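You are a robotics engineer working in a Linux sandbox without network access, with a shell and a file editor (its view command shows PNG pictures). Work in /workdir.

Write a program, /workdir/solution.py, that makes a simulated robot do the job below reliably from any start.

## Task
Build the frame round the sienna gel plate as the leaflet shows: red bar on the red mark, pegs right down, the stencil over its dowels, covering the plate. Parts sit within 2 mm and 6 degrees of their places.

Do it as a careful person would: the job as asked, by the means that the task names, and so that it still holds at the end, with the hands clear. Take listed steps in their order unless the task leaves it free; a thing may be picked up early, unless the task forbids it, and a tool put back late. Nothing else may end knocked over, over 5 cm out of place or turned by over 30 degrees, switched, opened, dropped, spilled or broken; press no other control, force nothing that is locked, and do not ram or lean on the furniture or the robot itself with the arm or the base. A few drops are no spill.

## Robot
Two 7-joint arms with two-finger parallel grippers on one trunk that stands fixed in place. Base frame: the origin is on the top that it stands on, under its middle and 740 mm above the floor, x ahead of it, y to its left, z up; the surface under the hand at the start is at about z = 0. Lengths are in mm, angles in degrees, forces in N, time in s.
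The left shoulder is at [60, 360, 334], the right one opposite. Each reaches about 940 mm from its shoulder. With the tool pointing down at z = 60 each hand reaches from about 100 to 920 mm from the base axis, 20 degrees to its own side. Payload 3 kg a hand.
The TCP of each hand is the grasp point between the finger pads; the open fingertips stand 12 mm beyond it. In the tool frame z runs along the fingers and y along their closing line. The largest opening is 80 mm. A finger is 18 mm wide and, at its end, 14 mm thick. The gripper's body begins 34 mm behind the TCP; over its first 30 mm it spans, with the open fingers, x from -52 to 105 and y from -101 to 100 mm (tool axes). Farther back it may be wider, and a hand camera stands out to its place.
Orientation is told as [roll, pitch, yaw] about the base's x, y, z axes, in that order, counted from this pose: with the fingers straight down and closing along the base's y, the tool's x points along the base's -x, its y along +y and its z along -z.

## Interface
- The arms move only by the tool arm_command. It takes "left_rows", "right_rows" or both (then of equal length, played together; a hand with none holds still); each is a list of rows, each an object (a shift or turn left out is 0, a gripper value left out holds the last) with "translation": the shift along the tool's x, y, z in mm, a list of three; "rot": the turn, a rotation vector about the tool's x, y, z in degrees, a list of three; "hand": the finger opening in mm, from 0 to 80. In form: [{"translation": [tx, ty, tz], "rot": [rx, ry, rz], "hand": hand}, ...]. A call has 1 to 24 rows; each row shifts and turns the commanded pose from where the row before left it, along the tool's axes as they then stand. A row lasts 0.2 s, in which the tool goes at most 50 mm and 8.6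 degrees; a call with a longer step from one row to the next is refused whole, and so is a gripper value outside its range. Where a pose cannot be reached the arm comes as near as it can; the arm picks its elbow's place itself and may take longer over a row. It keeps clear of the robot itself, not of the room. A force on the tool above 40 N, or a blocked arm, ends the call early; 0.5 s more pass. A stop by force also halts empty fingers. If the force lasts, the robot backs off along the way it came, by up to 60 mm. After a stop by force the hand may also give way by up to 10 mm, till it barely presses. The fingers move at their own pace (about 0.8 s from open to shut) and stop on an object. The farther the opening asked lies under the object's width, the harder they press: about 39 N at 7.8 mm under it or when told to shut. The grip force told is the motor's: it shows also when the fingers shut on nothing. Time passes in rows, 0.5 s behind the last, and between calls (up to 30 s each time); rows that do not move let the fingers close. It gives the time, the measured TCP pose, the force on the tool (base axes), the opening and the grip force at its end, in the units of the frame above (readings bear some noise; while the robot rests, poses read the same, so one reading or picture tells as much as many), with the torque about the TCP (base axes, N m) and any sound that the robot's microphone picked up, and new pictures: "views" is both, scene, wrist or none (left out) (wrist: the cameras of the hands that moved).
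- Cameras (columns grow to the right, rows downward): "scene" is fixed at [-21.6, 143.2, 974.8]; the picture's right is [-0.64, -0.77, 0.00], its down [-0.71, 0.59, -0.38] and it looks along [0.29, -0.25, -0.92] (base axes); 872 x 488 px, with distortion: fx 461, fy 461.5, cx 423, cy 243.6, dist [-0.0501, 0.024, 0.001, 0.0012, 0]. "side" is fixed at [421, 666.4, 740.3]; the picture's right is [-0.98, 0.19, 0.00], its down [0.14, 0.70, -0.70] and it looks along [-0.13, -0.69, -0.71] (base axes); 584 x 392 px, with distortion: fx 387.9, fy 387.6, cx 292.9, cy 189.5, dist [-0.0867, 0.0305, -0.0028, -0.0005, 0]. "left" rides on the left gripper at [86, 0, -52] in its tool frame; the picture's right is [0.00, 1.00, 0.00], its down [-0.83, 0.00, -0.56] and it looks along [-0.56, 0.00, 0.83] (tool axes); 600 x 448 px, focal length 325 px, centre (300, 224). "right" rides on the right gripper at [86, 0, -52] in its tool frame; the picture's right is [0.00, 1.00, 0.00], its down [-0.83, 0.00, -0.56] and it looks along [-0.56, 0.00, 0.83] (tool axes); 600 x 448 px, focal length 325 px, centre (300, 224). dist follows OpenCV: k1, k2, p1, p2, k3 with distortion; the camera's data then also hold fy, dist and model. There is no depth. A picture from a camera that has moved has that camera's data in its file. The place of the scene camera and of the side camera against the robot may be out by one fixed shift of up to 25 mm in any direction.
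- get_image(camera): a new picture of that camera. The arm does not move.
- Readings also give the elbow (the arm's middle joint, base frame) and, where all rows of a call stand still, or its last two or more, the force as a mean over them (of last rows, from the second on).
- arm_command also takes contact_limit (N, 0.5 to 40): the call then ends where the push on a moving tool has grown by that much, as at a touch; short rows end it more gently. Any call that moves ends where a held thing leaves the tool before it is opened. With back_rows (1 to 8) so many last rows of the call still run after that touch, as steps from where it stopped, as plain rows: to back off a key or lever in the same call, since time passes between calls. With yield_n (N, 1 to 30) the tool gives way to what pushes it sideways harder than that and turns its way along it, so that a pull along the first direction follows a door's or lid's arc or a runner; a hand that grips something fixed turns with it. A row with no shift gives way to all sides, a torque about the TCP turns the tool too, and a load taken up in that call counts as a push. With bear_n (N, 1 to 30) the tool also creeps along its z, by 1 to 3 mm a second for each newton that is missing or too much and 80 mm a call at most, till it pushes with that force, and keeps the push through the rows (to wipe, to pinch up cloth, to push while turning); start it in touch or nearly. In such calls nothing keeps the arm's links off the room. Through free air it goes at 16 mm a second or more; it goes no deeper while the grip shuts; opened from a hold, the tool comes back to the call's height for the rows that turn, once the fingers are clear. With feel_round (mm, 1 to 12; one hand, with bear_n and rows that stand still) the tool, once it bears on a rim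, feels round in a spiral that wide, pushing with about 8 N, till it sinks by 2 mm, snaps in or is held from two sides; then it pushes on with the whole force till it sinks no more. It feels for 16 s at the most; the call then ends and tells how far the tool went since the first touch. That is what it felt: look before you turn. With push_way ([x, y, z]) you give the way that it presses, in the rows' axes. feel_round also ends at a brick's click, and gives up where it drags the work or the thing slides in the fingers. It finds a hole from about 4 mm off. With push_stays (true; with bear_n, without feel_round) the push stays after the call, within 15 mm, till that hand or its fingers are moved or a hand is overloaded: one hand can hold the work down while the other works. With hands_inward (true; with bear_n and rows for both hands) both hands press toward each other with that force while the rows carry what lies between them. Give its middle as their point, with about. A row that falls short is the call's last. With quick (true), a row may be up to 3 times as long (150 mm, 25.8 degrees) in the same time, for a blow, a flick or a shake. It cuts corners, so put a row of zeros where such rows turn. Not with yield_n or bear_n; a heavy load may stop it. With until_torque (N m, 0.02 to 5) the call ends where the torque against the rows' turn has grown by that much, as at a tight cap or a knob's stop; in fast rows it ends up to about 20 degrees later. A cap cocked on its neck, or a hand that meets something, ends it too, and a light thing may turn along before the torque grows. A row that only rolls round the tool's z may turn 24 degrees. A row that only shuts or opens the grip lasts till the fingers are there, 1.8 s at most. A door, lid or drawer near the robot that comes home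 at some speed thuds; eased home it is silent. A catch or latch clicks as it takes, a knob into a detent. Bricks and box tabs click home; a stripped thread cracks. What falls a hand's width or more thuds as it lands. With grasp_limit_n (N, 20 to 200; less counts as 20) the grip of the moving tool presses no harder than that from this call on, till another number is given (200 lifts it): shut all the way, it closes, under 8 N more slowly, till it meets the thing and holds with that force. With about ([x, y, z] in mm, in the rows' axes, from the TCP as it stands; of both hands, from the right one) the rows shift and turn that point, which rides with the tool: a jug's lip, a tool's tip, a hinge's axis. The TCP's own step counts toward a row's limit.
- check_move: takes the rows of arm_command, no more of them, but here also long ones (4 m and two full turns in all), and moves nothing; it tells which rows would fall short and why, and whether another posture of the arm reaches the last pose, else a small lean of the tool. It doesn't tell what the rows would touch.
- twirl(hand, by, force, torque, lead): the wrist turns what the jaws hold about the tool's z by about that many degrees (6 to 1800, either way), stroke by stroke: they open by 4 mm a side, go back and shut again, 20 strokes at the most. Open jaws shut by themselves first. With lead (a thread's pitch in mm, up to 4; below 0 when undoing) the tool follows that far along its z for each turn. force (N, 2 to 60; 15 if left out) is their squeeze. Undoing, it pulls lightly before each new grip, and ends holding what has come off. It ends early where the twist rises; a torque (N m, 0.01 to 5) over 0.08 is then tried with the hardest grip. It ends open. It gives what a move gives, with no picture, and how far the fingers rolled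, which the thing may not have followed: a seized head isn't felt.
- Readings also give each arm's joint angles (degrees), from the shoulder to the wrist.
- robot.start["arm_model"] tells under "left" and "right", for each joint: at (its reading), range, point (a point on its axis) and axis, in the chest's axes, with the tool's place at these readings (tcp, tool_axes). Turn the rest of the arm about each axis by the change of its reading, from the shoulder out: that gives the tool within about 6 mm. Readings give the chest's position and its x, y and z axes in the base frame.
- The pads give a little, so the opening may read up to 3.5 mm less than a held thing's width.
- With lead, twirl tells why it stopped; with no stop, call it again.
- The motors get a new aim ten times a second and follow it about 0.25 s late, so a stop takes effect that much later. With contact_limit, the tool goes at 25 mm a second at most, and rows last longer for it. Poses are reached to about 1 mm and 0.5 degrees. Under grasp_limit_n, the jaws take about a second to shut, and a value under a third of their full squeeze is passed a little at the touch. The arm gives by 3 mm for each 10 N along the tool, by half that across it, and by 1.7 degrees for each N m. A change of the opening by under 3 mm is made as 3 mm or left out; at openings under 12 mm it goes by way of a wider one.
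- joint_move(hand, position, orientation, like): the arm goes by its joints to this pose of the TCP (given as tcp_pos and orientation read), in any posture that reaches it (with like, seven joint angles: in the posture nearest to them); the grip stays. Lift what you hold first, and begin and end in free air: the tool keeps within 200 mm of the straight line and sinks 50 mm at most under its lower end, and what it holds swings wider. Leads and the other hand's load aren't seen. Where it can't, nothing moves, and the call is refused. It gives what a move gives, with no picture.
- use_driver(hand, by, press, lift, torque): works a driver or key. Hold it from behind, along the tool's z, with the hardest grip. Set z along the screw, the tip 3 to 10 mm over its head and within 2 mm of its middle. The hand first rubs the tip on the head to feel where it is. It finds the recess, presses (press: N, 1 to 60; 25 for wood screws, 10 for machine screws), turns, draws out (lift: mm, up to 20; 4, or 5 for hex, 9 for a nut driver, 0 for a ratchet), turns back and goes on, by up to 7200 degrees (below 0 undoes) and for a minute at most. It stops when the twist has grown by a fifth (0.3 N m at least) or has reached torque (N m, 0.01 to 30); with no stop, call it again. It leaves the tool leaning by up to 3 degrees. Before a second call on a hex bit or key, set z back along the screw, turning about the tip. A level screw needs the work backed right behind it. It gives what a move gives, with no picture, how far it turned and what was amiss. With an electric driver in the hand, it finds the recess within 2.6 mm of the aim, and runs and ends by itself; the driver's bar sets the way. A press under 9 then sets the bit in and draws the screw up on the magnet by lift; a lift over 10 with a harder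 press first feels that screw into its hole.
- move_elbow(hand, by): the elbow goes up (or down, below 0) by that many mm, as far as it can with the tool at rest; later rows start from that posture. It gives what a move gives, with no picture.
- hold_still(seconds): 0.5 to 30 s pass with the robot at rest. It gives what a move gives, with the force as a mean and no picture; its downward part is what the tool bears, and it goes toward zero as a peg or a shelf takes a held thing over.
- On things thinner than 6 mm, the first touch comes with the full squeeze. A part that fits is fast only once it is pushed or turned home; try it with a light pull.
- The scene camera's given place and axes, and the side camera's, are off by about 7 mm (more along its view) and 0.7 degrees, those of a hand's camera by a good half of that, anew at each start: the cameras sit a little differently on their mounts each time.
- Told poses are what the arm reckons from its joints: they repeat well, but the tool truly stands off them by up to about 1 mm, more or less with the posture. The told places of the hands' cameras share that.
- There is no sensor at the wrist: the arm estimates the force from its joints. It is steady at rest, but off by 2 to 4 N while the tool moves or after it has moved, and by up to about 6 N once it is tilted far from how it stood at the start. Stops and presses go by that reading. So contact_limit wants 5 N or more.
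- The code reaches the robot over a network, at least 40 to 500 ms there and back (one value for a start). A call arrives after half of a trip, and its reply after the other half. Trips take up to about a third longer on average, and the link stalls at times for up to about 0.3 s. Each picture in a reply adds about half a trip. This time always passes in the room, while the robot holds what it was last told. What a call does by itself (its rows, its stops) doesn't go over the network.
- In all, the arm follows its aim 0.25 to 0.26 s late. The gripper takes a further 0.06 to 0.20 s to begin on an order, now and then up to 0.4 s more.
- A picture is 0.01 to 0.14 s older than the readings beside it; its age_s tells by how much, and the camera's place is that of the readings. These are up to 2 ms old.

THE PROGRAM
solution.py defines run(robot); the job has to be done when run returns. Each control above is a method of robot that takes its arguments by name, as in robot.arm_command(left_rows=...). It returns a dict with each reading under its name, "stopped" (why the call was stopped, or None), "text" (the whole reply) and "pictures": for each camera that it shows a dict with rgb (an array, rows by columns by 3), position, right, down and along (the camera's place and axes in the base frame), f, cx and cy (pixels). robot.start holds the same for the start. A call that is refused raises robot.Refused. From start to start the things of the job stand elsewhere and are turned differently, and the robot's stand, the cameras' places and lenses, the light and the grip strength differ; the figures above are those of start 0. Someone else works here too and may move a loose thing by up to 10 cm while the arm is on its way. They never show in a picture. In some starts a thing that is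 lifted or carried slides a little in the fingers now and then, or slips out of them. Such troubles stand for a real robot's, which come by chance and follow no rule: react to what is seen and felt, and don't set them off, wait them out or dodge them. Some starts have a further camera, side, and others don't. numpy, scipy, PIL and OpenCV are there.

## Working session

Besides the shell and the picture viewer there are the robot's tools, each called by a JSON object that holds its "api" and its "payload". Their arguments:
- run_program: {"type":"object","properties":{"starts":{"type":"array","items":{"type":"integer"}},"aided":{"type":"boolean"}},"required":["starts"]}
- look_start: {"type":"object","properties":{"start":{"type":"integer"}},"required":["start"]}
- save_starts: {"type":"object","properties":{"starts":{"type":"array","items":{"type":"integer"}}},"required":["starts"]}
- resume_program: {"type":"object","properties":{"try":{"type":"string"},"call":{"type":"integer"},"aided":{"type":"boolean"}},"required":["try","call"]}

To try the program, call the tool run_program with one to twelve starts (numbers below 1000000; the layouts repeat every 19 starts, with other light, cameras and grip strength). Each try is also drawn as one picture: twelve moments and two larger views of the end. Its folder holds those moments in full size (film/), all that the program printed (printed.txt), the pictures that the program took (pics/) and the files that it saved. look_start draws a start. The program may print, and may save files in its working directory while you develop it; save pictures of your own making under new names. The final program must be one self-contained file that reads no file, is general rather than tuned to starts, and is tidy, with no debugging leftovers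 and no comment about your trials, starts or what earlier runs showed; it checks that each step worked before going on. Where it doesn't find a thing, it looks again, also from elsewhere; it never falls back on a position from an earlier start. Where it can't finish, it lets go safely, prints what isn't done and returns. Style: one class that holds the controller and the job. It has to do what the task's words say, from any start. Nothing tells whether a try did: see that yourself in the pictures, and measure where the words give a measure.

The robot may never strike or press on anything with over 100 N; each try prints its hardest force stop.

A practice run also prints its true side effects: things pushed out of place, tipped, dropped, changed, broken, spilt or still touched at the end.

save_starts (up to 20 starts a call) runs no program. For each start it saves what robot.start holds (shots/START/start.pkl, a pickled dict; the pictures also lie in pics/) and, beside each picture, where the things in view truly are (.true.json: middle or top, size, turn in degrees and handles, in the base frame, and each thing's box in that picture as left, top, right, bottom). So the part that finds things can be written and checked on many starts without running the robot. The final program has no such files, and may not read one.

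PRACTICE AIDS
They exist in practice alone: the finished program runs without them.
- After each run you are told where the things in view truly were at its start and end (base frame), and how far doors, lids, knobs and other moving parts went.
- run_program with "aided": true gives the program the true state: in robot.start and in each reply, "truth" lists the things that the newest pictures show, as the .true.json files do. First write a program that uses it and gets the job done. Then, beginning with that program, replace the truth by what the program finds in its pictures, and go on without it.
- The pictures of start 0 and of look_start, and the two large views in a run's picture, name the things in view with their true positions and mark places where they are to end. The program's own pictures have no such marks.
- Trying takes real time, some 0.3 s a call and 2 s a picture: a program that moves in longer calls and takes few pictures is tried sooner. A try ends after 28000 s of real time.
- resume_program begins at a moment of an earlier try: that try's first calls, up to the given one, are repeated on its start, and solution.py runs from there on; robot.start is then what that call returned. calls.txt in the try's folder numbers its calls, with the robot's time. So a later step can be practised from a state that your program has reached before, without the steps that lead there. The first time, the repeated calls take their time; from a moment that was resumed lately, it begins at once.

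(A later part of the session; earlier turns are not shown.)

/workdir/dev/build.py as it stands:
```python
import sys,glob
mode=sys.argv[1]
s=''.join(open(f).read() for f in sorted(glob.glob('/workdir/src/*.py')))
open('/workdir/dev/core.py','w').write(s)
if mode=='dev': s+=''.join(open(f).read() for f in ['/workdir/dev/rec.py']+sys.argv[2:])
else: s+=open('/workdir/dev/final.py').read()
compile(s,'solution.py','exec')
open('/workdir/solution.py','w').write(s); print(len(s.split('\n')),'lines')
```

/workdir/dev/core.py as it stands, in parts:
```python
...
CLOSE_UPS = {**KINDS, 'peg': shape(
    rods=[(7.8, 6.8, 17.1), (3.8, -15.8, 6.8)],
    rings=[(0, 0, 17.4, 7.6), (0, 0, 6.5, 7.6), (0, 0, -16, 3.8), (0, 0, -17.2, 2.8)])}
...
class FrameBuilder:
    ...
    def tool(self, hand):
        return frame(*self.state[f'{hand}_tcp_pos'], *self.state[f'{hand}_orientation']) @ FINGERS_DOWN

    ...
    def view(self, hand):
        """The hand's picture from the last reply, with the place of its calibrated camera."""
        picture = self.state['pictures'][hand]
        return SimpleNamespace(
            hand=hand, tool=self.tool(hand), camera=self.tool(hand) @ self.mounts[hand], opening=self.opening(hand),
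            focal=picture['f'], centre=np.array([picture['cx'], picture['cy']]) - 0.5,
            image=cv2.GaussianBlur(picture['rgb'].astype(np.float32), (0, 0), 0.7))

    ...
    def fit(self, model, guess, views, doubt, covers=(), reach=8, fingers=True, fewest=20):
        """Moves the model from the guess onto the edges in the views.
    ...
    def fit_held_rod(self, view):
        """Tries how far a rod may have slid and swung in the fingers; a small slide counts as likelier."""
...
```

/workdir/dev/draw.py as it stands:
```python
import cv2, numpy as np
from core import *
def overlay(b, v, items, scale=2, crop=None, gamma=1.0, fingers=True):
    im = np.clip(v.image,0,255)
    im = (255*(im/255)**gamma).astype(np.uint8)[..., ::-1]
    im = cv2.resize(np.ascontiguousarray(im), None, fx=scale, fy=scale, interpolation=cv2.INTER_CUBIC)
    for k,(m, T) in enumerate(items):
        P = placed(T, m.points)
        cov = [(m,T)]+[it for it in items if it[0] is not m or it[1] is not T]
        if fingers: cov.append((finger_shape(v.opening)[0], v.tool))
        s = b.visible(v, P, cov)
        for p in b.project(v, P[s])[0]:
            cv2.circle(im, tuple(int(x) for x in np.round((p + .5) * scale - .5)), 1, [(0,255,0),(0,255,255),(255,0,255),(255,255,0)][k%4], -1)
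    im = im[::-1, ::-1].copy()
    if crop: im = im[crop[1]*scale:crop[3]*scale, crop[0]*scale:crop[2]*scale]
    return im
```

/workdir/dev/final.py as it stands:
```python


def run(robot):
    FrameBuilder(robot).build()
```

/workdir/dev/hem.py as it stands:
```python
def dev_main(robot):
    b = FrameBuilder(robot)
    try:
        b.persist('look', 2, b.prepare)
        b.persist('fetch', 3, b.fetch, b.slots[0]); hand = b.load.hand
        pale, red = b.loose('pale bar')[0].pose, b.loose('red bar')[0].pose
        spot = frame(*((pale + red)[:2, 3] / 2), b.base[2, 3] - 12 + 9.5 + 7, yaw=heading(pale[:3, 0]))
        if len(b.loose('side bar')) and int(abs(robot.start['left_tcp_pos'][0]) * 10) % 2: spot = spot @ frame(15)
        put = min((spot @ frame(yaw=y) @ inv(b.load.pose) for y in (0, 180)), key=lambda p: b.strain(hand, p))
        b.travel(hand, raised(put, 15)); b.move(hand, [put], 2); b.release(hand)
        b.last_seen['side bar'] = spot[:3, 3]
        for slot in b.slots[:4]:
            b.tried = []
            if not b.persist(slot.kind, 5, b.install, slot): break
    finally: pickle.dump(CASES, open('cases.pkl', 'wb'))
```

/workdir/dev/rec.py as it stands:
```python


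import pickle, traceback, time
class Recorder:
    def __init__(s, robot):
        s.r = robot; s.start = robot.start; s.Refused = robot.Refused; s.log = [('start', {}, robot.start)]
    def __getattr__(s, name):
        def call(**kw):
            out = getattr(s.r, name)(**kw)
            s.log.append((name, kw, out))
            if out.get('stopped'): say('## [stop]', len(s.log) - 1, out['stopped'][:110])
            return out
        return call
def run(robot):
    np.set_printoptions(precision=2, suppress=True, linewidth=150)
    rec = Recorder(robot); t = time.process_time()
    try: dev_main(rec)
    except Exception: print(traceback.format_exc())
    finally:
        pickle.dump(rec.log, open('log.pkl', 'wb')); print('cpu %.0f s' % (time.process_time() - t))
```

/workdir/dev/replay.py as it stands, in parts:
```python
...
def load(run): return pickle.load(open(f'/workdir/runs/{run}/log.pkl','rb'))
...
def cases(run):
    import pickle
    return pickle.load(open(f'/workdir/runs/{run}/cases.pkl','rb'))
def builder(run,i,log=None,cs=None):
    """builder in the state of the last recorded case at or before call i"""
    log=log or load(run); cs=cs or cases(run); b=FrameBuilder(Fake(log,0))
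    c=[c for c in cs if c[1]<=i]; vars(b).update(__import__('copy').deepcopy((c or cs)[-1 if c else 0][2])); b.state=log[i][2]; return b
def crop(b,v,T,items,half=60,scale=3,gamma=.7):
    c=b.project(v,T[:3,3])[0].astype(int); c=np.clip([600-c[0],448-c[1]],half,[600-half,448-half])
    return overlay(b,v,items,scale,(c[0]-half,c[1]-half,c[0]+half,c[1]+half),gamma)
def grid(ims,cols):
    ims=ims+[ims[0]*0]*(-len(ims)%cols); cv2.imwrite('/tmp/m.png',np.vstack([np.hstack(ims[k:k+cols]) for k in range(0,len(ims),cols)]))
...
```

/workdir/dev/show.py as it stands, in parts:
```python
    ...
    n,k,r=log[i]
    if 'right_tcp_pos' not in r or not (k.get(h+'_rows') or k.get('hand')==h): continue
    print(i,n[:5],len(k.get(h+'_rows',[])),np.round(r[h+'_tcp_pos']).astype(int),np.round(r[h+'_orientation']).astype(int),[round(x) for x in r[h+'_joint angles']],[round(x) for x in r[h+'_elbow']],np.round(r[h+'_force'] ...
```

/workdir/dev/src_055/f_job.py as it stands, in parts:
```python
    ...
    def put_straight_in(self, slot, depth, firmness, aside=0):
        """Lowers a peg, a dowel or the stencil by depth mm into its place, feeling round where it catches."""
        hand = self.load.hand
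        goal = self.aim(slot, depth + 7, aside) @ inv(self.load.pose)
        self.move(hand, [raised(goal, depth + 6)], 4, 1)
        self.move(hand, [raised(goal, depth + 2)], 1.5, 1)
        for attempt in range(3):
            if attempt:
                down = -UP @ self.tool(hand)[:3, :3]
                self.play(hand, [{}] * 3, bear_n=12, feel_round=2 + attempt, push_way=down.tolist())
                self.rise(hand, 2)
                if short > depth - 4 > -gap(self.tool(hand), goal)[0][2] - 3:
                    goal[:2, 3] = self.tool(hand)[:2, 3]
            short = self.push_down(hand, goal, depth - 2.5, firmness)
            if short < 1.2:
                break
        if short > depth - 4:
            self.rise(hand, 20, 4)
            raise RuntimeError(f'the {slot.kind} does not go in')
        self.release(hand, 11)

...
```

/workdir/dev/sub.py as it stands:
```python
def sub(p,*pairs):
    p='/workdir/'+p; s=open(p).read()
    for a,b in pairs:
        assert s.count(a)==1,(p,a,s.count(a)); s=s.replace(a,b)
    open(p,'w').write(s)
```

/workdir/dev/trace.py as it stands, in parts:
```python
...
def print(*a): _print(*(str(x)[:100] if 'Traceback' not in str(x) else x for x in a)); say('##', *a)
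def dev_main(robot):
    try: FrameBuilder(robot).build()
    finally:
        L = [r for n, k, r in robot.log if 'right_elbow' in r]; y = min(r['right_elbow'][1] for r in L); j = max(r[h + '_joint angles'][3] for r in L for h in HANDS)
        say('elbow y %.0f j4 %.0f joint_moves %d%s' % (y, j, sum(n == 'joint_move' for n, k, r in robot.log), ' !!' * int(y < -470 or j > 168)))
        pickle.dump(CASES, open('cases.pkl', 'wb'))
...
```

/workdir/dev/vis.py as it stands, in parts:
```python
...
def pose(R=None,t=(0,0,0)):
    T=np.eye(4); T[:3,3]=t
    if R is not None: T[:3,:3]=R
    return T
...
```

View /tmp/m.png

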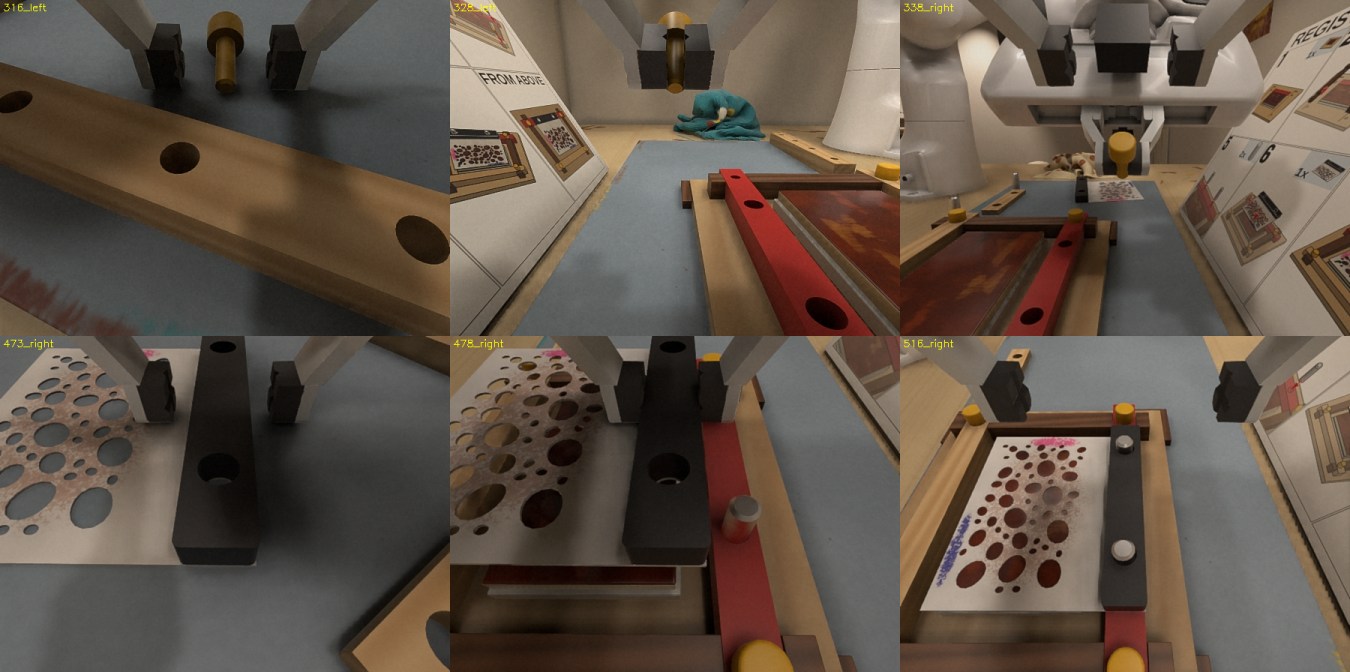

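```bash
cd /workdir && python - <<'E'
import glob,re,collections
S=collections.defaultdict(list)
for f in sorted(glob.glob('runs/0[3-5]*/trace.txt')):
    if int(f[5:8])<39: continue
    kind=None; seq=[]
    for l in open(f):
        m=re.search(r'fit_load: (\w+)',l)
        if m: kind=m.group(1); seq=[]; err=l.split('ERR')[-1].strip()
        m=re.search(r'push_down: short (\S+)',l)
        if m and kind: seq.append(float(m.group(1)))
        if ('measure:' in l or l.startswith('## Fit')) and kind:
            if seq: S[kind].append((f[5:-10],seq,err,l.strip()[10:110]))
            kind=None
for k,v in S.items():
    print(k,len(v),'multi',sum(len(x[1])>1 for x in v))
    for x in v:
        if len(x[1])>1 or x[1][0]>1.2: print('   ',*x)
print([x[1][0] for x in S['stencil']])
E
sed -n 180,186p runs/042_start51/calls.txt; python - <<'E'
L=[l.split() for l in open('/workdir/runs/055_start139/calls.txt')]
t=[float(l[1]) for l in L]
print(' '.join('%s:%s%.1f'%(l[0],{'arm_command':'','joint_move':'J','check_move':'c','move_elbow':'E'}.get(l[3],l[3]),t[i]-t[i-1]) for i,l in enumerate(L) if 20<i<130))
E
```

```text
peg 217 multi 27
    039_start38 [24.6, 0.6] [0.9 3.9 1.5] t0/5 !! measure: peg err mean [0.5 -0.1 0.0] max 0.6 base [320.4 7.7 24.4] ERR[0.8 -0.3 -0.2] t1/2
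    039_start38 [24.7, 0.9] [1.4 2.0 1.0] t0/2 !! measure: peg err mean [0.6 -0.6 0.6] max 0.8 base [320.5 7.7 24.1] ERR[0.9 0.3 0.2] t1/2
    039_start38 [24.9, 0.5] [1.0 2.2 0.8] t0/1 !! measure: peg err mean [-0.1 -0.9 -0.4] max 1.0 base [320.2 7.6 24.3] ERR[0.9 -0.2 -0.6] t1/2
    039_start38 [24.6, 0.9] [1.0 1.5 0.8] t0/1 measure: peg err mean [0.4 0.1 -0.1] max 0.5 base [320.6 7.4 24.5] ERR[-0.2 -0.5 -0.2] t1/1
    039_start39 [24.4, 0.3] [-0.7 0.7 0.4] t0/1 measure: peg err mean [-0.5 -0.2 -0.0] max 0.6 base [319.3 -92.1 23.5] ERR[0.1 -0.4 -1.1] t1/1
    039_start40 [24.5, -1.1] [1.6 1.7 0.7] t0/1 !! measure: peg err mean [0.7 0.9 0.4] max 1.0 base [320.3 7.3 24.4] ERR[0.3 -0.6 0.2] t2/2
    039_start40 [24.1, 0.2] [0.5 1.7 0.2] t0/2 !! measure: peg err mean [-0.7 -0.1 0.3] max 0.8 base [319.7 6.9 24.5] ERR[0.6 0.0 0.2] t1/2
    039_start43 [24.0, -0.2] [0.2 0.5 -1.1] t0/1 measure: peg err mean [0.2 -0.1 0.7] max 0.8 base [319.6 7.5 23.3] ERR[0.8 0.4 -0.5] t0/1
    042_start46 [25.0, 0.8] [1.4 2.3 1.2] t0/1 !! measure: peg err mean [0.3 0.3 -0.2] max 0.4 base [320.0 8.1 24.0] ERR[0.3 0.2 -0.9] t1/0
    042_start46 [24.8, 0.9] [0.8 1.0 -0.2] t0/1 measure: peg err mean [0.0 0.1 -0.2] max 0.3 base [319.7 8.1 24.3] ERR[-0.5 0.3 -0.5] t1/0
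    042_start46 [24.6, 0.8] [1.0 1.5 0.9] t0/1 measure: peg err mean [0.8 -0.6 0.2] max 0.9 base [319.8 7.7 24.4] ERR[0.4 -0.7 -0.1] t1/3
    042_start47 [24.2, -1.0] [0.4 2.2 0.3] t0/1 !! measure: peg err mean [0.1 -0.1 -0.8] max 0.8 base [319.8 6.5 24.6] ERR[0.3 -0.9 -0.8] t1/0
    042_start49 [24.7, 0.7] [1.1 1.6 1.0] t0/0 !! measure: peg err mean [-0.2 -0.3 -0.2] max 0.3 base [320.8 8.0 24.5] ERR[0.4 -0.1 -0.3] t0/0
    042_start51 [21.2, 9.3, 6.1] [-0.9 -1.4 -1.2] t0/4 !! measure: peg err mean [-0.1 -1.7 10.3] max 10.7 base [319.4 8.0 23.6] ERR[0.5 1.9 -7.7] t3/10 !! !!
    042_start53 [24.4, 0.3] [1.0 1.9 0.6] t0/1 !! measure: peg err mean [0.0 -0.4 -0.2] max 0.4 base [319.6 -92.7 24.0] ERR[0.8 -0.2 -0.8] t0/0
    042_start54 [21.7, -0.3] [3.4 0.5 -0.6] t0/11 !! measure: peg err mean [-0.9 -0.6 3.6] max 3.8 base [319.3 -142.1 23.9] ERR[11.9 3.7 -9.2] t2/77 !! !
    042_start56 [1.9, 1.9, 1.6] [-1.4 -0.3 0.5] t0/1 measure: peg err mean [-0.8 -0.1 2.2] max 2.4 base [320.0 8.1 24.0] ERR[-0.2 0.2 -0.4] t1/3 !!
    042_start64 [24.1, 0.2] [0.3 0.1 0.1] t0/1 measure: peg err mean [-0.1 0.1 0.2] max 0.3 base [320.1 7.6 23.9] ERR[0.3 -0.2 -0.5] t1/0
    044_start83 [25.5, -0.3] [0.6 2.3 1.4] t1/0 !! measure: peg err mean [-0.2 -0.2 -0.2] max 0.3 base [319.6 8.2 24.2] ERR[-0.6 0.0 -0.7] t0/0
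    048_start112 [24.3, -2.1] [2.0 2.3 0.1] t1/1 !! measure: peg err mean [0.5 -0.3 -0.1] max 0.5 base [321.1 -93.2 24.4] ERR[0.6 -0.3 -0.3] t1/1
    048_start113 [26.7, 2.3, 2.1] [0.2 4.9 4.9] t0/2 !! measure: peg err mean [-0.1 -0.4 -0.4] max 0.5 base [321.1 7.6 24.3] ERR[1.1 -0.9 -0.7] t0/0
    048_start117 [24.3, 0.6] [1.2 1.2 0.7] t2/1 measure: peg err mean [-0.0 0.9 -0.3] max 1.0 base [320.0 7.3 24.5] ERR[0.1 -0.3 -0.4] t2/1
    048_start119 [25.2, 0.9] [1.6 2.4 1.8] t1/1 !! measure: peg err mean [-0.1 -0.2 -0.5] max 0.5 base [320.7 7.5 24.2] ERR[0.4 0.4 -0.9] t0/0
    048_start119 [26.1, 0.6] [1.4 2.6 1.8] t0/0 !! measure: peg err mean [0.2 -0.1 -0.1] max 0.2 base [321.3 7.2 24.5] ERR[0.8 0.3 -0.2] t0/0
    051_start127 [25.5, 1.7, 1.2] [-0.3 3.0 2.2] t1/7 !! measure: peg err mean [0.9 -0.6 0.0] max 1.1 base [320.6 7.7 24.3] ERR[0.2 0.3 -0.3] t2/3
    051_start128 [15.2, -0.0] [1.2 -2.4 -1.4] t0/19 !! measure: peg err mean [-0.3 0.9 4.4] max 4.6 base [320.2 -90.2 24.2] ERR[1.3 1.6 0.9] t1/4 !! !!
    051_start131 [14.3, -0.5] [2.4 3.1 0.9] t1/8 !! measure: peg err mean [-0.7 -0.5 0.9] max 1.1 base [319.5 -93.2 24.0] ERR[0.3 0.3 0.3] t2/4
dowel 105 multi 1
    039_start43 [14.3, -1.3] [0.2 3.1 -0.9] t0/0 !! measure: dowel err mean [0.4 0.0 0.1] max 0.5 base [320.4 7.8 24.9] ERR[-0.2 0.9 1.0] t0/0
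stencil 52 multi 1
    039_start40 [3.5, 2.5, 2.4] [-0.1 -0.2 0.2] t0/0 measure: stencil err mean [-0.1 1.6 0.2] max 1.8 base [319.5 7.4 24.1] ERR[-0.1 0.4 0.0] t0/0 !!
[-0.5, -1.0, 3.5, -1.3, -0.3, 0.2, -0.2, -0.5, 0.7, -0.4, -0.3, -0.8, 0.2, 0.2, -1.4, -0.3, -0.4, -0.0, -1.3, -1.3, 0.4, 0.2, -0.3, -0.5, -1.3, -1.1, -0.4, -0.6, -0.3, -0.1, 0.2, 0.3, -0.8, -0.3, 0.4, 0.5, -0.2, -1.0, 0.7, 0.1, -0.6, 0.6, -0.1, -0.6, 0.2, -0.1, 0.1, -1.1, 1.1, -0.6, -1.1, 0.2]
180 376.1 s arm_command
181 377.5 s arm_command
182 378.9 s arm_command
183 380.1 s arm_command
184 381.5 s arm_command
185 382.9 s arm_command
186 384.2 s arm_command
22:5.8 23:0.7 24:1.4 25:1.7 26:2.0 27:1.9 28:1.6 29:1.4 30:2.0 31:0.7 32:1.6 33:1.3 34:5.4 35:3.7 36:1.7 37:1.5 38:1.7 39:5.4 40:0.8 41:1.3 42:1.6 43:J2.4 44:c0.1 45:5.7 46:2.1 47:1.3 48:1.9 49:1.8 50:1.7 51:1.8 52:1.3 53:2.0 54:0.7 55:1.6 56:1.3 57:4.1 58:2.6 59:1.4 60:1.5 61:1.6 62:5.4 63:0.7 64:1.4 65:1.5 66:J2.4 67:c0.0 68:6.5 69:2.0 70:1.4 71:1.7 72:1.9 73:1.8 74:1.6 75:2.1 76:3.1 77:0.8 78:1.5 79:1.4 80:5.3 81:2.0 82:0.9 83:1.6 84:1.9 85:1.0 86:1.9 87:3.0 88:2.0 89:1.5 90:3.2 91:1.3 92:c0.6 93:5.7 94:0.8 95:1.3 96:1.7 97:2.0 98:1.7 99:1.2 100:1.4 101:3.2 102:0.8 103:1.6 104:1.3 105:5.3 106:1.8 107:1.4 108:1.6 109:2.1 110:1.0 111:1.9 112:3.0 113:2.0 114:1.5 115:3.2 116:1.4 117:c0.7 118:4.8 119:1.3 120:1.3 121:1.7 122:2.0 123:1.2 124:1.4 125:c0.0 126:5.4 127:0.7 128:0.8 129:1.5 130:1.9
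```

```bash
cd /workdir && grep -v note_parts runs/039_start40/trace.txt | tail -12 | cut -c1-200; python - <<'E'
import sys,re; sys.path.insert(0,'/workdir/dev')
from replay import *
log=load('039_start40')
i0=[int(l.split()[0]) for l in open('runs/039_start40/trace.txt') if 'fit_load: stencil' in l][-1]
for i in range(i0+8,min(len(log),i0+38)):
    n,k,r=log[i]
    if n!='arm_command': continue
    h='right' if 'right_rows' in k else 'left'
    print(i,r[h+'_tcp_pos'],r[h+'_orientation'],r.get(h+'_mean force',r[h+'_force']),r[h+'_wrist_torque'],r[h+'_grip_width'],'FEEL' if 'feel_round' in k else '',(r['stopped'] or '')[:70])
E
```

```text
 369  736s look_again: stencil (363.9 297.4 18.9|z 0.00 0.00 1.00|x-103) q0.88 ERR[-0.3 -0.4 -0.2] t0/0
 372  743s look_again: stencil (364.1 297.5 18.8|z 0.00 0.00 1.00|x-103) q0.84 ERR[-0.1 -0.2 -0.4] t0/0
 373  744s grasp: right w21.4 f22 held (0.3 0.0 9.5|z 0.01 0.00 -1.00|x-180)
 378  755s fit_load: stencil held (0.7 -0.0 9.6|z 0.01 0.01 -1.00|x-180) w21.4 ERR[-0.1 -0.2 0.2] t0/0
 394  780s push_down: short 3.5 off [0.3 0.3 3.5] !!
 401  804s push_down: short 2.5 off [0.6 -0.0 2.5] !!
## [stop] 402 stopped in row 3 (right hand): it sank and bears again, or is held from two sides; the commanded pose is now t
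 409  820s push_down: short 2.4 off [0.3 -0.5 2.4] !!
 414  831s measure: stencil err mean [-0.1 1.6 0.2] max 1.8 base [319.5 7.4 24.1] ERR[-0.1 0.4 0.0] t0/0 !!
## The frame is built.
elbow y -376 j4 166 joint_moves 10
## cpu 47 s
386 [382.9, 7.7, 69.1] [0.3, 0.3, 90.2] [-0.64, 0.7, -0.95] [0.06, -0.12, -0.07] 21.2  
387 [382.7, 7.8, 67.2] [0.3, 0.3, 90.2] [-0.58, -0.36, 0.09] [0.07, -0.07, -0.08] 21.2  
388 [383.0, 8.0, 65.3] [0.3, 0.3, 90.2] [-0.66, 0.84, -0.48] [-0.02, -0.15, -0.16] 21.2  
389 [382.2, 7.7, 63.0] [0.3, 0.3, 90.2] [-0.75, 0.16, 1.56] [0.09, -0.27, -0.26] 21.2  
390 [382.4, 7.7, 61.2] [0.4, 0.3, 90.2] [-1.35, 0.37, 1.74] [0.12, -0.26, -0.17] 21.2  
391 [382.5, 7.7, 60.5] [0.5, 0.6, 90.2] [-1.97, 2.21, 3.92] [-0.34, -0.14, -0.2] 21.2  
392 [382.6, 7.9, 60.2] [0.4, 0.6, 90.2] [-3.27, 0.44, 10.21] [-0.26, -0.14, -0.21] 21.2  
393 [382.7, 8.0, 60.2] [0.4, 0.5, 90.2] [-4.63, -1.14, 15.82] [-0.32, -0.1, -0.2] 21.2  
394 [382.8, 8.0, 60.2] [0.3, 0.5, 90.2] [-2.0, 2.4, 3.8] [-0.1, -0.23, -0.19] 21.2  
395 [383.1, 7.4, 59.3] [-0.6, -1.5, 88.6] [-0.93, 0.79, 8.76] [0.14, -0.1, -0.03] 21.2 FEEL 
396 [382.9, 7.4, 59.3] [-0.6, -1.4, 89.0] [-1.0, -0.8, 3.0] [0.12, -0.16, -0.27] 21.2  
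397 [382.7, 7.5, 59.3] [-0.5, -1.4, 89.1] [-1.19, -0.77, 3.01] [0.32, -0.16, -0.19] 21.2  
398 [383.2, 7.6, 59.3] [-0.6, -1.5, 89.1] [-0.9, 0.45, 7.56] [-0.02, -0.08, -0.21] 21.2  
399 [383.2, 7.6, 59.2] [-0.5, -1.5, 89.1] [-2.79, -1.19, 13.22] [-0.02, -0.06, -0.17] 21.2  
400 [383.2, 7.7, 59.2] [-0.6, -1.5, 89.1] [-1.66, -3.03, 18.31] [0.27, -0.03, -0.07] 21.2  
401 [383.1, 7.7, 59.2] [-0.6, -1.5, 89.1] [0.2, 0.0, 7.4] [0.35, -0.11, -0.14] 21.2  
402 [383.2, 5.4, 59.3] [-0.4, -1.7, 89.7] [-0.79, 1.0, 6.93] [0.1, -0.19, -0.16] 21.2 FEEL stopped in row 3 (right hand): it sank and bears again, or is held fro
403 [383.0, 5.5, 60.9] [-0.4, -1.7, 89.7] [0.6, 1.0, -2.9] [0.04, 0.06, -0.09] 21.2  
404 [383.0, 5.5, 60.9] [-0.4, -1.7, 89.7] [0.6, 0.97, -2.86] [-0.01, 0.05, -0.09] 21.2  
405 [383.6, 6.4, 59.2] [-0.4, -1.6, 89.7] [-0.35, -0.26, -1.3] [0.06, -0.19, -0.06] 21.2  
406 [383.4, 6.6, 59.1] [-0.4, -1.6, 89.7] [0.56, -1.67, 4.01] [-0.24, -0.14, 0.05] 21.2  
407 [383.3, 6.8, 59.1] [-0.4, -1.6, 89.7] [-0.58, -3.46, 9.56] [-0.19, -0.09, -0.03] 21.2  
408 [383.2, 6.8, 59.1] [-0.4, -1.6, 89.7] [-1.84, -4.97, 15.06] [-0.17, -0.09, 0.01] 21.2  
409 [382.8, 7.2, 59.1] [-0.4, -1.6, 89.7] [0.1, -1.9, 4.3] [0.08, -0.06, 0.04] 21.2  
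410 [382.0, 6.7, 57.4] [-0.4, -1.6, 89.7] [-0.39, -0.11, 0.6] [-0.02, -0.14, -0.01] 32.2  
411 [382.0, 6.7, 87.2] [-0.4, -1.6, 89.7] [-0.5, 0.2, 0.5] [0.12, -0.12, -0.14] 32.2  
412 [381.5, 6.9, 122.2] [-0.4, -1.6, 89.7] [-0.13, 0.74, 0.47] [-0.04, 0.01, -0.19] 80.0  
413 [376.2, 6.9, 159.2] [0.2, 34.0, -0.1] [-1.8, -0.7, -2.4] [0.26, -0.06, -0.02] 80.0  
414 [376.2, 7.0, 159.2] [0.2, 34.0, 0.1] [-1.79, -0.64, -2.48] [0.24, -0.05, -0.03] 80.0  
415 [375.5, 1.0, 229.3] [-0.3, 34.1, 0.2] [-1.5, -0.1, -0.4] [0.15, -0.28, -0.1] 80.0  
```

```bash
cd /workdir && python - <<'E'
import sys; sys.path.insert(0,'dev')
from sub import sub
sub('src/f_job.py',("""            if short < 1.2:
                break
        if short > depth - 4:""","""            if short < 5:
                break
        if short > depth - 4:"""))
E
grep -v note_parts runs/057_start149/trace.txt | awk '/^##/ || ($1>=20 && $1<=110) || ($1>=290 && $1<=460)' | cut -c1-215 | head -90
```

```text
  23   53s plan: side bar (384.8 -316.0 21.5|z -0.00 -0.00 1.00|x178) -> left cost 1.3 open 38 grip (384.8 -316.0 36.0|z 0.00 -0.00 -1.00|x-2) put (320.8 -231.7 45.3|z 0.00 -0.00 -1.00|x0)
  26   68s look_again: side bar (385.7 -316.5 21.6|z -0.00 -0.00 1.00|x178) q0.82 ERR[0.7 0.5 -0.4] t0/0
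  30   75s grasp: left w19.0 f42 held (-0.1 0.0 14.5|z 0.01 0.00 -1.00|x180)
  34   81s fit_load: side bar held (0.1 -0.0 15.1|z -0.01 0.00 -1.00|x0) w19.0 ERR[1.2 0.3 -1.1] t1/1
  43  104s measure: side bar err mean [-0.3 0.1 0.2] max 0.3 base [320.3 -141.4 24.3] ERR[1.1 0.6 0.1] t0/0
  44  104s plan: side bar (385.2 33.3 21.5|z 0.00 0.00 1.00|x2) -> left cost 0.5 open 38 grip (385.2 33.3 36.0|z -0.00 -0.00 -1.00|x2) put (320.1 -51.4 45.3|z -0.00 0.00 -1.00|x0)
  47  113s look_again: side bar (385.2 33.3 21.5|z 0.00 -0.00 1.00|x2) q0.83 ERR[0.2 0.3 -0.5] t0/0
  51  120s grasp: left w19.0 f42 held (-0.0 0.0 14.1|z 0.00 0.00 -1.00|x-0)
  55  126s fit_load: side bar held (2.0 -0.1 15.2|z 0.01 -0.00 -1.00|x0) w19.0 ERR[32.0 0.2 -1.6] t1/0 !!
  64  149s measure: side bar err mean [1.7 -0.4 1.7] max 3.8 base [320.0 -142.3 24.2] ERR[32.7 -0.6 0.3] t2/1 !! !!
  71  165s nudge: left side bar side 1 !!
  75  174s measure: side bar err mean [1.8 -0.1 1.1] max 3.3 base [320.2 -142.1 24.2] ERR[33.0 -0.2 -0.2] t2/1 !! !!
  82  190s nudge: left side bar side 1 !!
  86  200s measure: side bar err mean [1.9 0.2 1.1] max 3.3 base [319.9 -142.0 23.8] ERR[32.7 0.2 -0.6] t1/1 !! !!
  93  216s nudge: left side bar side 1 !!
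  97  225s measure: side bar err mean [1.9 -0.1 1.1] max 3.5 base [320.3 -142.2 24.1] ERR[33.1 -0.2 -0.2] t2/1 !! !!
## Fitting a side bar: the side bar does not sit right down
  97  225s recover: done
  98  225s plan: side bar (322.1 -52.2 31.8|z 0.02 0.02 1.00|x0) -> left cost 3.1 open 38 grip (269.4 -52.4 47.6|z -0.02 -0.00 -1.00|x0) put (267.1 -52.3 45.1|z -0.00 0.00 -1.00|x0)
## Fitting a side bar: the side bar is not where it was seen
 103  237s recover: hover q0.42 (322.5 -51.3 31.9|z 0.02 0.02 1.00|x0) ERR[33.5 0.7 -0.1] t2/1 !!
 308  629s push_down: short -0.0 off [-0.3 0.4 -0.0]
 314  642s measure: peg err mean [-0.5 -0.6 0.2] max 0.7 base [320.0 -142.4 24.0] ERR[0.4 0.2 -0.5] t2/1
 315  642s plan: peg (245.3 -466.1 29.5|z -0.00 -0.00 1.00|x-0) -> left cost 2.7 open 34 grip (245.3 -466.1 52.3|z -0.00 -0.37 -0.93|x90) put (384.3 -232.3 56.1|z 0.00 -0.37 -0.93|x90)
## Fitting a peg: the left arm did not get where it was sent
 320  651s recover: done
 321  651s reaches: left NO (245.3 -466.1 52.3|z -0.00 -0.37 -0.93|x90) (384.3 -232.3 56.1|z 0.00 -0.37 -0.93|x90) left hand would fall short: row 2, 3, 4, 5 (row 2: the arm would meet the other arm; short by 15.0 m
 324  656s plan: peg (245.3 -466.1 29.5|z -0.00 -0.00 1.00|x-0) -> right cost 3.9 open 34 grip (245.3 -466.1 52.7|z -0.62 0.17 -0.77|x165) put (384.3 -232.3 56.6|z -0.62 0.16 -0.77|x165)
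 332  666s look_again: peg (245.3 -466.7 29.5|z -0.00 0.00 1.00|x0) q0.67 ERR[0.3 0.3 -0.5] t0/0
 335  671s look_again: peg (245.5 -466.5 29.5|z -0.00 -0.00 1.00|x-0) q0.51 ERR[0.5 0.5 -0.5] t0/0
 336  672s grasp: right w14.1 f42 held (-15.2 0.0 18.7|z 0.64 0.01 -0.76|x161)
 337  674s ways_round: [384.7 -292.5]
 348  684s fit_load: peg held (-13.7 -0.2 19.3|z 0.57 0.01 -0.82|x162) w14.1 ERR[-2.3 0.9 0.7] t5/0 !!
 350  687s fit_load: peg held (-12.1 -0.3 19.4|z 0.51 0.01 -0.86|x163) w14.1 ERR[-2.9 1.1 0.6] t4/5 !!
 352  691s fit_load: peg held (-10.4 -0.0 20.0|z 0.43 -0.01 -0.90|x163) w14.1 ERR[-5.0 1.6 0.7] t5/10 !!
## Fitting a peg: the peg does not stay put in the fingers
 354  694s ways_round: [444.5 -292.6]
## [stop] 358 stopped in row 13 (right hand): the force on the tool changed by as much as was asked; the commanded pose now 
 362  709s recover: done
 365  713s plan: peg (432.1 34.0 29.3|z -0.00 -0.00 1.00|x91) -> left cost 0.1 open 34 grip (432.1 34.0 49.6|z 0.00 0.00 -1.00|x90) put (383.6 -232.2 53.6|z -0.00 -0.00 -1.00|x90)
 367  720s look_again: peg (429.0 34.1 29.3|z 0.00 -0.00 1.00|x91) q0.32 ERR[-3.0 9.1 10.3] t0/80 !!
## Fitting a peg: the peg is not where it was seen
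 372  728s recover: hover q0.23 (431.1 32.0 29.3|z 0.00 -0.00 1.00|x91) ERR[-0.9 7.0 10.3] t0/80 !!
 375  734s plan: peg (432.1 25.6 18.9|z -0.21 -0.97 0.14|x-102) -> none !!
 376  734s plan: peg (432.1 25.6 18.9|z -0.21 -0.97 0.14|x-102) -> left cost 1.6 open 39 grip (432.1 25.6 26.7|z 0.00 0.00 -1.00|x58) put (322.1 33.4 26.3|z -0.00 -0.00 -1.00|x58)
 378  741s look_again: peg (432.0 25.6 19.4|z -0.23 -0.96 0.14|x-102) q0.77 ERR[-0.0 0.6 0.4] t82/80
 381  747s look_again: peg (432.6 26.3 19.7|z -0.25 -0.96 0.14|x-102) q0.61 ERR[0.6 1.3 0.7] t82/80
 382  748s grasp: left w6.8 f42 held (1.1 0.0 7.9|z -0.94 0.32 -0.13|x160)
## [stop] 387 stopped in row 12 (left hand): the force on the tool changed by as much as was asked; the commanded pose now l
 390  758s plan: peg (322.1 33.4 18.5|z -0.20 -0.97 0.14|x-102) -> left cost 0.1 open 34 grip (324.3 44.2 26.3|z 0.00 0.00 -1.00|x78) put (435.0 13.5 124.6|z 0.00 -0.60 -0.80|x90)
## Fitting a peg: the peg is not where it was seen
 394  765s recover: hover q0.32 (323.5 27.8 19.0|z -0.22 -0.97 0.14|x-102) ERR[4.5 -1.2 -0.0] t82/80 !!
 398  772s plan: peg (320.1 29.2 19.0|z -0.52 -0.85 0.14|x-121) -> left cost 1.2 open 34 grip (325.8 38.6 26.8|z 0.00 0.00 -1.00|x59) put (439.6 12.7 124.6|z -0.21 -0.57 -0.80|x70)
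 400  780s look_again: peg (319.3 29.1 18.4|z -0.51 -0.85 0.14|x-121) q0.80 ERR[0.3 0.1 -0.6] t82/80
 403  785s look_again: peg (319.4 28.8 18.9|z -0.51 -0.85 0.14|x-121) q0.47 ERR[0.4 -0.2 -0.1] t82/80
 404  786s grasp: left w6.5 f42 held (-10.9 0.0 7.8|z -0.99 -0.01 -0.14|x-179)
 414  796s fit_load: peg held (-10.1 0.0 7.9|z -0.99 0.00 -0.17|x-179) w6.5 ERR[0.2 0.6 -0.2] t44/44
 423  808s fit: hand_over peg q0.48 [-0.8 0.3 0.1 -0.1 -0.0 -0.0]
 426  813s grasp: right w14.1 f42 held (-1.1 0.0 22.2|z 0.00 -0.00 -1.00|x-0)
 432  826s ways_round: [444.1 -232.8]
 436  832s fit_load: peg held (-0.6 -0.1 22.3|z -0.01 -0.00 -1.00|x-120) w14.1 ERR[-0.2 0.2 -0.8] t1/0
 456  861s push_down: short -0.5 off [-0.4 -0.3 0.5]
## The frame is built.
## cpu 83 s
```

```bash
cd /workdir && grep -H "plan: peg (24[0-9.]* -46[0-9.]* " runs/04*/trace.txt runs/05*/trace.txt | cut -c6-230 | sed 's/\/trace.txt//'; cat dev/replay.py | head -40; python - <<'E'
import sys; sys.path.insert(0,'/workdir/dev')
from replay import *
log=load('057_start149')
for i in range(313,322):
    n,k,r=log[i]
    print(i,n,{a:len(b) if isinstance(b,list) else b for a,b in k.items()},r.get('left_tcp_pos'),r.get('left_orientation'),r.get('right_tcp_pos'),r.get('right_elbow'),r.get('right_joint angles'),r['text'][:150].replace('\n',' ') if n=='check_move' or 'short' in r['text'] else '')
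E
```

```text
042_start54: 276  475s plan: peg (245.2 -466.4 29.5|z -0.00 -0.00 1.00|x-0) -> right cost 4.0 open 34 grip (245.2 -466.4 52.7|z -0.62 0.17 -0.77|x165) put (256.0 -53.0 56.5|z -0.62 -0.17 -0.77|x-165)
044_start73: 242  503s plan: peg (245.4 -466.5 29.5|z -0.00 -0.00 1.00|x0) -> left cost 2.8 open 34 grip (245.4 -466.5 52.3|z -0.00 -0.37 -0.93|x90) put (383.8 -232.5 56.2|z 0.00 -0.37 -0.93|x90)
044_start73: 251  520s plan: peg (245.4 -466.5 29.5|z -0.00 -0.00 1.00|x0) -> right cost 3.9 open 34 grip (245.4 -466.5 52.7|z -0.62 0.17 -0.77|x165) put (383.8 -232.5 56.6|z -0.62 0.16 -0.77|x165)
046_start111: 241  501s plan: peg (246.3 -465.7 29.5|z -0.00 -0.00 1.00|x0) -> left cost 2.7 open 34 grip (246.3 -465.7 52.3|z -0.00 -0.37 -0.93|x90) put (383.1 -232.5 56.2|z 0.00 -0.37 -0.93|x90)
046_start111: 250  518s plan: peg (246.3 -465.7 29.5|z -0.00 -0.00 1.00|x0) -> right cost 3.9 open 34 grip (246.3 -465.7 52.7|z -0.62 0.17 -0.77|x165) put (383.1 -232.5 56.6|z -0.62 0.17 -0.77|x165)
057_start149: 315  642s plan: peg (245.3 -466.1 29.5|z -0.00 -0.00 1.00|x-0) -> left cost 2.7 open 34 grip (245.3 -466.1 52.3|z -0.00 -0.37 -0.93|x90) put (384.3 -232.3 56.1|z 0.00 -0.37 -0.93|x90)
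057_start149: 324  656s plan: peg (245.3 -466.1 29.5|z -0.00 -0.00 1.00|x-0) -> right cost 3.9 open 34 grip (245.3 -466.1 52.7|z -0.62 0.17 -0.77|x165) put (384.3 -232.3 56.6|z -0.62 0.16 -0.77|x165)
"""Replays a logged run through the current code up to a call, to get the builder's state."""
import sys,pickle; sys.path.insert(0,'/workdir/dev')
from core import *
from draw import overlay
np.set_printoptions(precision=2, suppress=True, linewidth=150)
class Stop(Exception): pass
class Fake:
    class Refused(Exception): pass
    def __init__(s,log,upto): s.log=log; s.start=log[0][2]; s.i=0; s.upto=upto
    def __getattr__(s,name):
        def call(**kw):
            if s.i>=s.upto: raise Stop()
            s.i+=1; assert s.log[s.i][0]==name,(s.i,name,s.log[s.i][0]); return s.log[s.i][2]
        return call
def load(run): return pickle.load(open(f'/workdir/runs/{run}/log.pkl','rb'))
def calibrated(log):
    f=Fake(log,10**6); b=FrameBuilder(f); b.find_base()
    for h in HANDS: b.calibrate(b.other(h))
    return b
def view_at(b,log,i):
    b.state=log[i][2]; return b.view(next(h for h in HANDS if h in b.state['pictures']))
def cases(run):
    import pickle
    return pickle.load(open(f'/workdir/runs/{run}/cases.pkl','rb'))
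def builder(run,i,log=None,cs=None):
    """builder in the state of the last recorded case at or before call i"""
    log=log or load(run); cs=cs or cases(run); b=FrameBuilder(Fake(log,0))
    c=[c for c in cs if c[1]<=i]; vars(b).update(__import__('copy').deepcopy((c or cs)[-1 if c else 0][2])); b.state=log[i][2]; return b
def crop(b,v,T,items,half=60,scale=3,gamma=.7):
    c=b.project(v,T[:3,3])[0].astype(int); c=np.clip([600-c[0],448-c[1]],half,[600-half,448-half])
    return overlay(b,v,items,scale,(c[0]-half,c[1]-half,c[0]+half,c[1]+half),gamma)
def grid(ims,cols):
    ims=ims+[ims[0]*0]*(-len(ims)%cols); cv2.imwrite('/tmp/m.png',np.vstack([np.hstack(ims[k:k+cols]) for k in range(0,len(ims),cols)]))
def true_pose(t):
    if 'dowel' in t['name'] and 45<t['tilt']<135: return frame(*t['centre'],pitch=90,yaw=t['yaw']+90)
    return frame(*t['centre'])
313 arm_command {'left_rows': 1} [377.4, -142.4, 158.9] [0.1, 34.0, 0.1] [480.5, -629.6, 329.8] [89.0, -386.9, 657.8] [-22.8, -8.0, -9.6, 127.9, -1.5, 60.1, -11.6] 
314 arm_command {'left_rows': 4, 'views': 'wrist'} [378.3, -142.0, 159.0] [0.1, 33.9, 0.0] [480.6, -629.6, 329.8] [89.0, -386.9, 657.8] [-22.8, -8.0, -9.6, 127.9, -1.5, 60.1, -11.6] 
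315 check_move {'left_rows': 16} None None None None None every row is in reach
316 arm_command {'left_rows': 19} [277.7, -385.0, 130.0] [-0.3, -8.2, -67.7] [480.5, -629.6, 329.9] [88.0, -387.0, 657.9] [-22.8, -8.0, -9.6, 127.9, -1.5, 60.1, -11.6] time_s: 647.3 left_tcp_pos: [277.7, -385.0, 130.0] left_orientation: [-0.3, -8.2, -67.7] left_force: [0.6, -1.1, 0.4] left_wrist_torque: [0.13, 0.17, 
317 arm_command {'left_rows': 7} [277.7, -384.8, 129.8] [-0.4, -8.2, -67.6] [480.6, -629.6, 329.9] [89.0, -386.9, 658.1] [-22.8, -8.0, -9.6, 127.9, -1.5, 60.1, -11.6] time_s: 648.4 left_tcp_pos: [277.7, -384.8, 129.8] left_orientation: [-0.4, -8.2, -67.6] left_force: [0.7, -0.9, 0.4] left_wrist_torque: [0.12, 0.18, 
318 arm_command {'left_rows': 7} [277.7, -384.8, 129.8] [-0.4, -8.2, -67.6] [480.6, -629.6, 329.9] [89.0, -386.9, 658.1] [-22.8, -8.0, -9.6, 127.9, -1.5, 60.1, -11.6] time_s: 649.4 left_tcp_pos: [277.7, -384.8, 129.8] left_orientation: [-0.4, -8.2, -67.6] left_force: [0.7, -1.1, 0.5] left_wrist_torque: [0.14, 0.17, 
319 arm_command {'left_rows': 1} [277.7, -384.8, 129.8] [-0.4, -8.2, -67.6] [480.7, -629.5, 329.9] [89.0, -386.9, 658.1] [-22.8, -8.0, -9.6, 127.9, -1.5, 60.1, -11.6] 
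320 arm_command {'left_rows': 5} [277.7, -384.8, 129.8] [-0.4, -8.2, -67.6] [480.6, -629.5, 329.9] [89.0, -386.9, 658.1] [-22.8, -8.0, -9.6, 127.9, -1.5, 60.1, -11.6] time_s: 651.2 left_tcp_pos: [277.7, -384.8, 129.8] left_orientation: [-0.4, -8.2, -67.6] left_force: [0.8, -1.2, 0.6] left_wrist_torque: [0.14, 0.19, 
321 check_move {'left_rows': 16} None None None None None left hand would fall short: row 2, 3, 4, 5 (row 2: the arm would meet the other arm; short by 15.0 mm and 4.0 degrees; another posture of the arm reac
```

```bash
cd /workdir && python dev/build.py final >/dev/null; grep -H "fit_load: peg held (-1[0-9]\.[0-9] .\{3,4\} \(1[5-9]\|2[0-9]\)" runs/04*/trace.txt runs/05*/trace.txt | cut -c6-150 | sed 's/\/trace.txt//'; python - <<'E'
import sys; sys.path.insert(0,'/workdir/dev')
from replay import *
run='057_start149'; log=load(run); cs=cases(run); ims=[]
for i in (348,350,352):
    b=builder(run,i,log,cs); v=b.view('right'); m=CLOSE_UPS['peg']
    if i==348: held0=b.load.pose.copy()
    p,q=b.fit_held_rod(v)
    t=min((t for t in log[i][2]['truth'] if 'peg' in t['name']),key=lambda t:norm(np.array(t['centre'])-p[:3,3]))
    p0,q0=b.fit(m,v.tool@held0,[v],(0.6,0.6,1.5,2,2,1),reach=6,fewest=12)
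    p1,q1=b.fit(m,v.tool@held0,[v],(0.3,0.3,0.3,.3,.3,1),reach=3,fewest=12)
    print(i,'chosen q%.2f'%q,p[:3,3]-t['centre'],'from grasp q%.2f'%q0,p0[:3,3]-t['centre'],'stiff q%.2f'%q1,p1[:3,3]-t['centre'],'prior',(v.tool@held0)[:3,3]-t['centre'])
    ims+=[crop(b,v,p,[],55,4),crop(b,v,p,[(m,p)],55,4),crop(b,v,p,[(m,v.tool@held0)],55,4)]
    if i==350: break
grid(ims,3)
E
```

```text
042_start54: 288  497s fit_load: peg held (-17.5 -0.1 15.5|z 0.78 -0.01 -0.63|x-157) w14.4 ERR[2.9 0.8 0.0] t11/1 !!
042_start54: 290  501s fit_load: peg held (-17.1 -0.1 15.2|z 0.78 -0.01 -0.63|x-157) w14.4 ERR[3.4 0.5 -0.6] t0/11 !!
044_start73: 275  555s fit_load: peg held (-15.4 -0.2 18.4|z 0.63 0.01 -0.78|x161) w14.3 ERR[0.1 -0.4 -1.2] t1/1
046_start111: 274  552s fit_load: peg held (-15.0 0.1 18.0|z 0.63 -0.01 -0.78|x161) w14.3 ERR[-0.3 0.6 0.3] t1/0
057_start149: 348  684s fit_load: peg held (-13.7 -0.2 19.3|z 0.57 0.01 -0.82|x162) w14.1 ERR[-2.3 0.9 0.7] t5/0 !!
057_start149: 350  687s fit_load: peg held (-12.1 -0.3 19.4|z 0.51 0.01 -0.86|x163) w14.1 ERR[-2.9 1.1 0.6] t4/5 !!
057_start149: 352  691s fit_load: peg held (-10.4 -0.0 20.0|z 0.43 -0.01 -0.90|x163) w14.1 ERR[-5.0 1.6 0.7] t5/10 !!
348 chosen q0.79 [-2.29  0.93  0.66] from grasp q0.68 [-0.79  0.67 -0.35] stiff q0.43 [-0.77  0.7   0.2 ] prior [-0.72  0.75  0.21]
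350 chosen q0.77 [-2.94  1.15  0.64] from grasp q0.54 [-0.    0.65 -0.63] stiff q0.56 [-0.02  0.65 -0.55] prior [ 0.08  0.72 -0.52]
```

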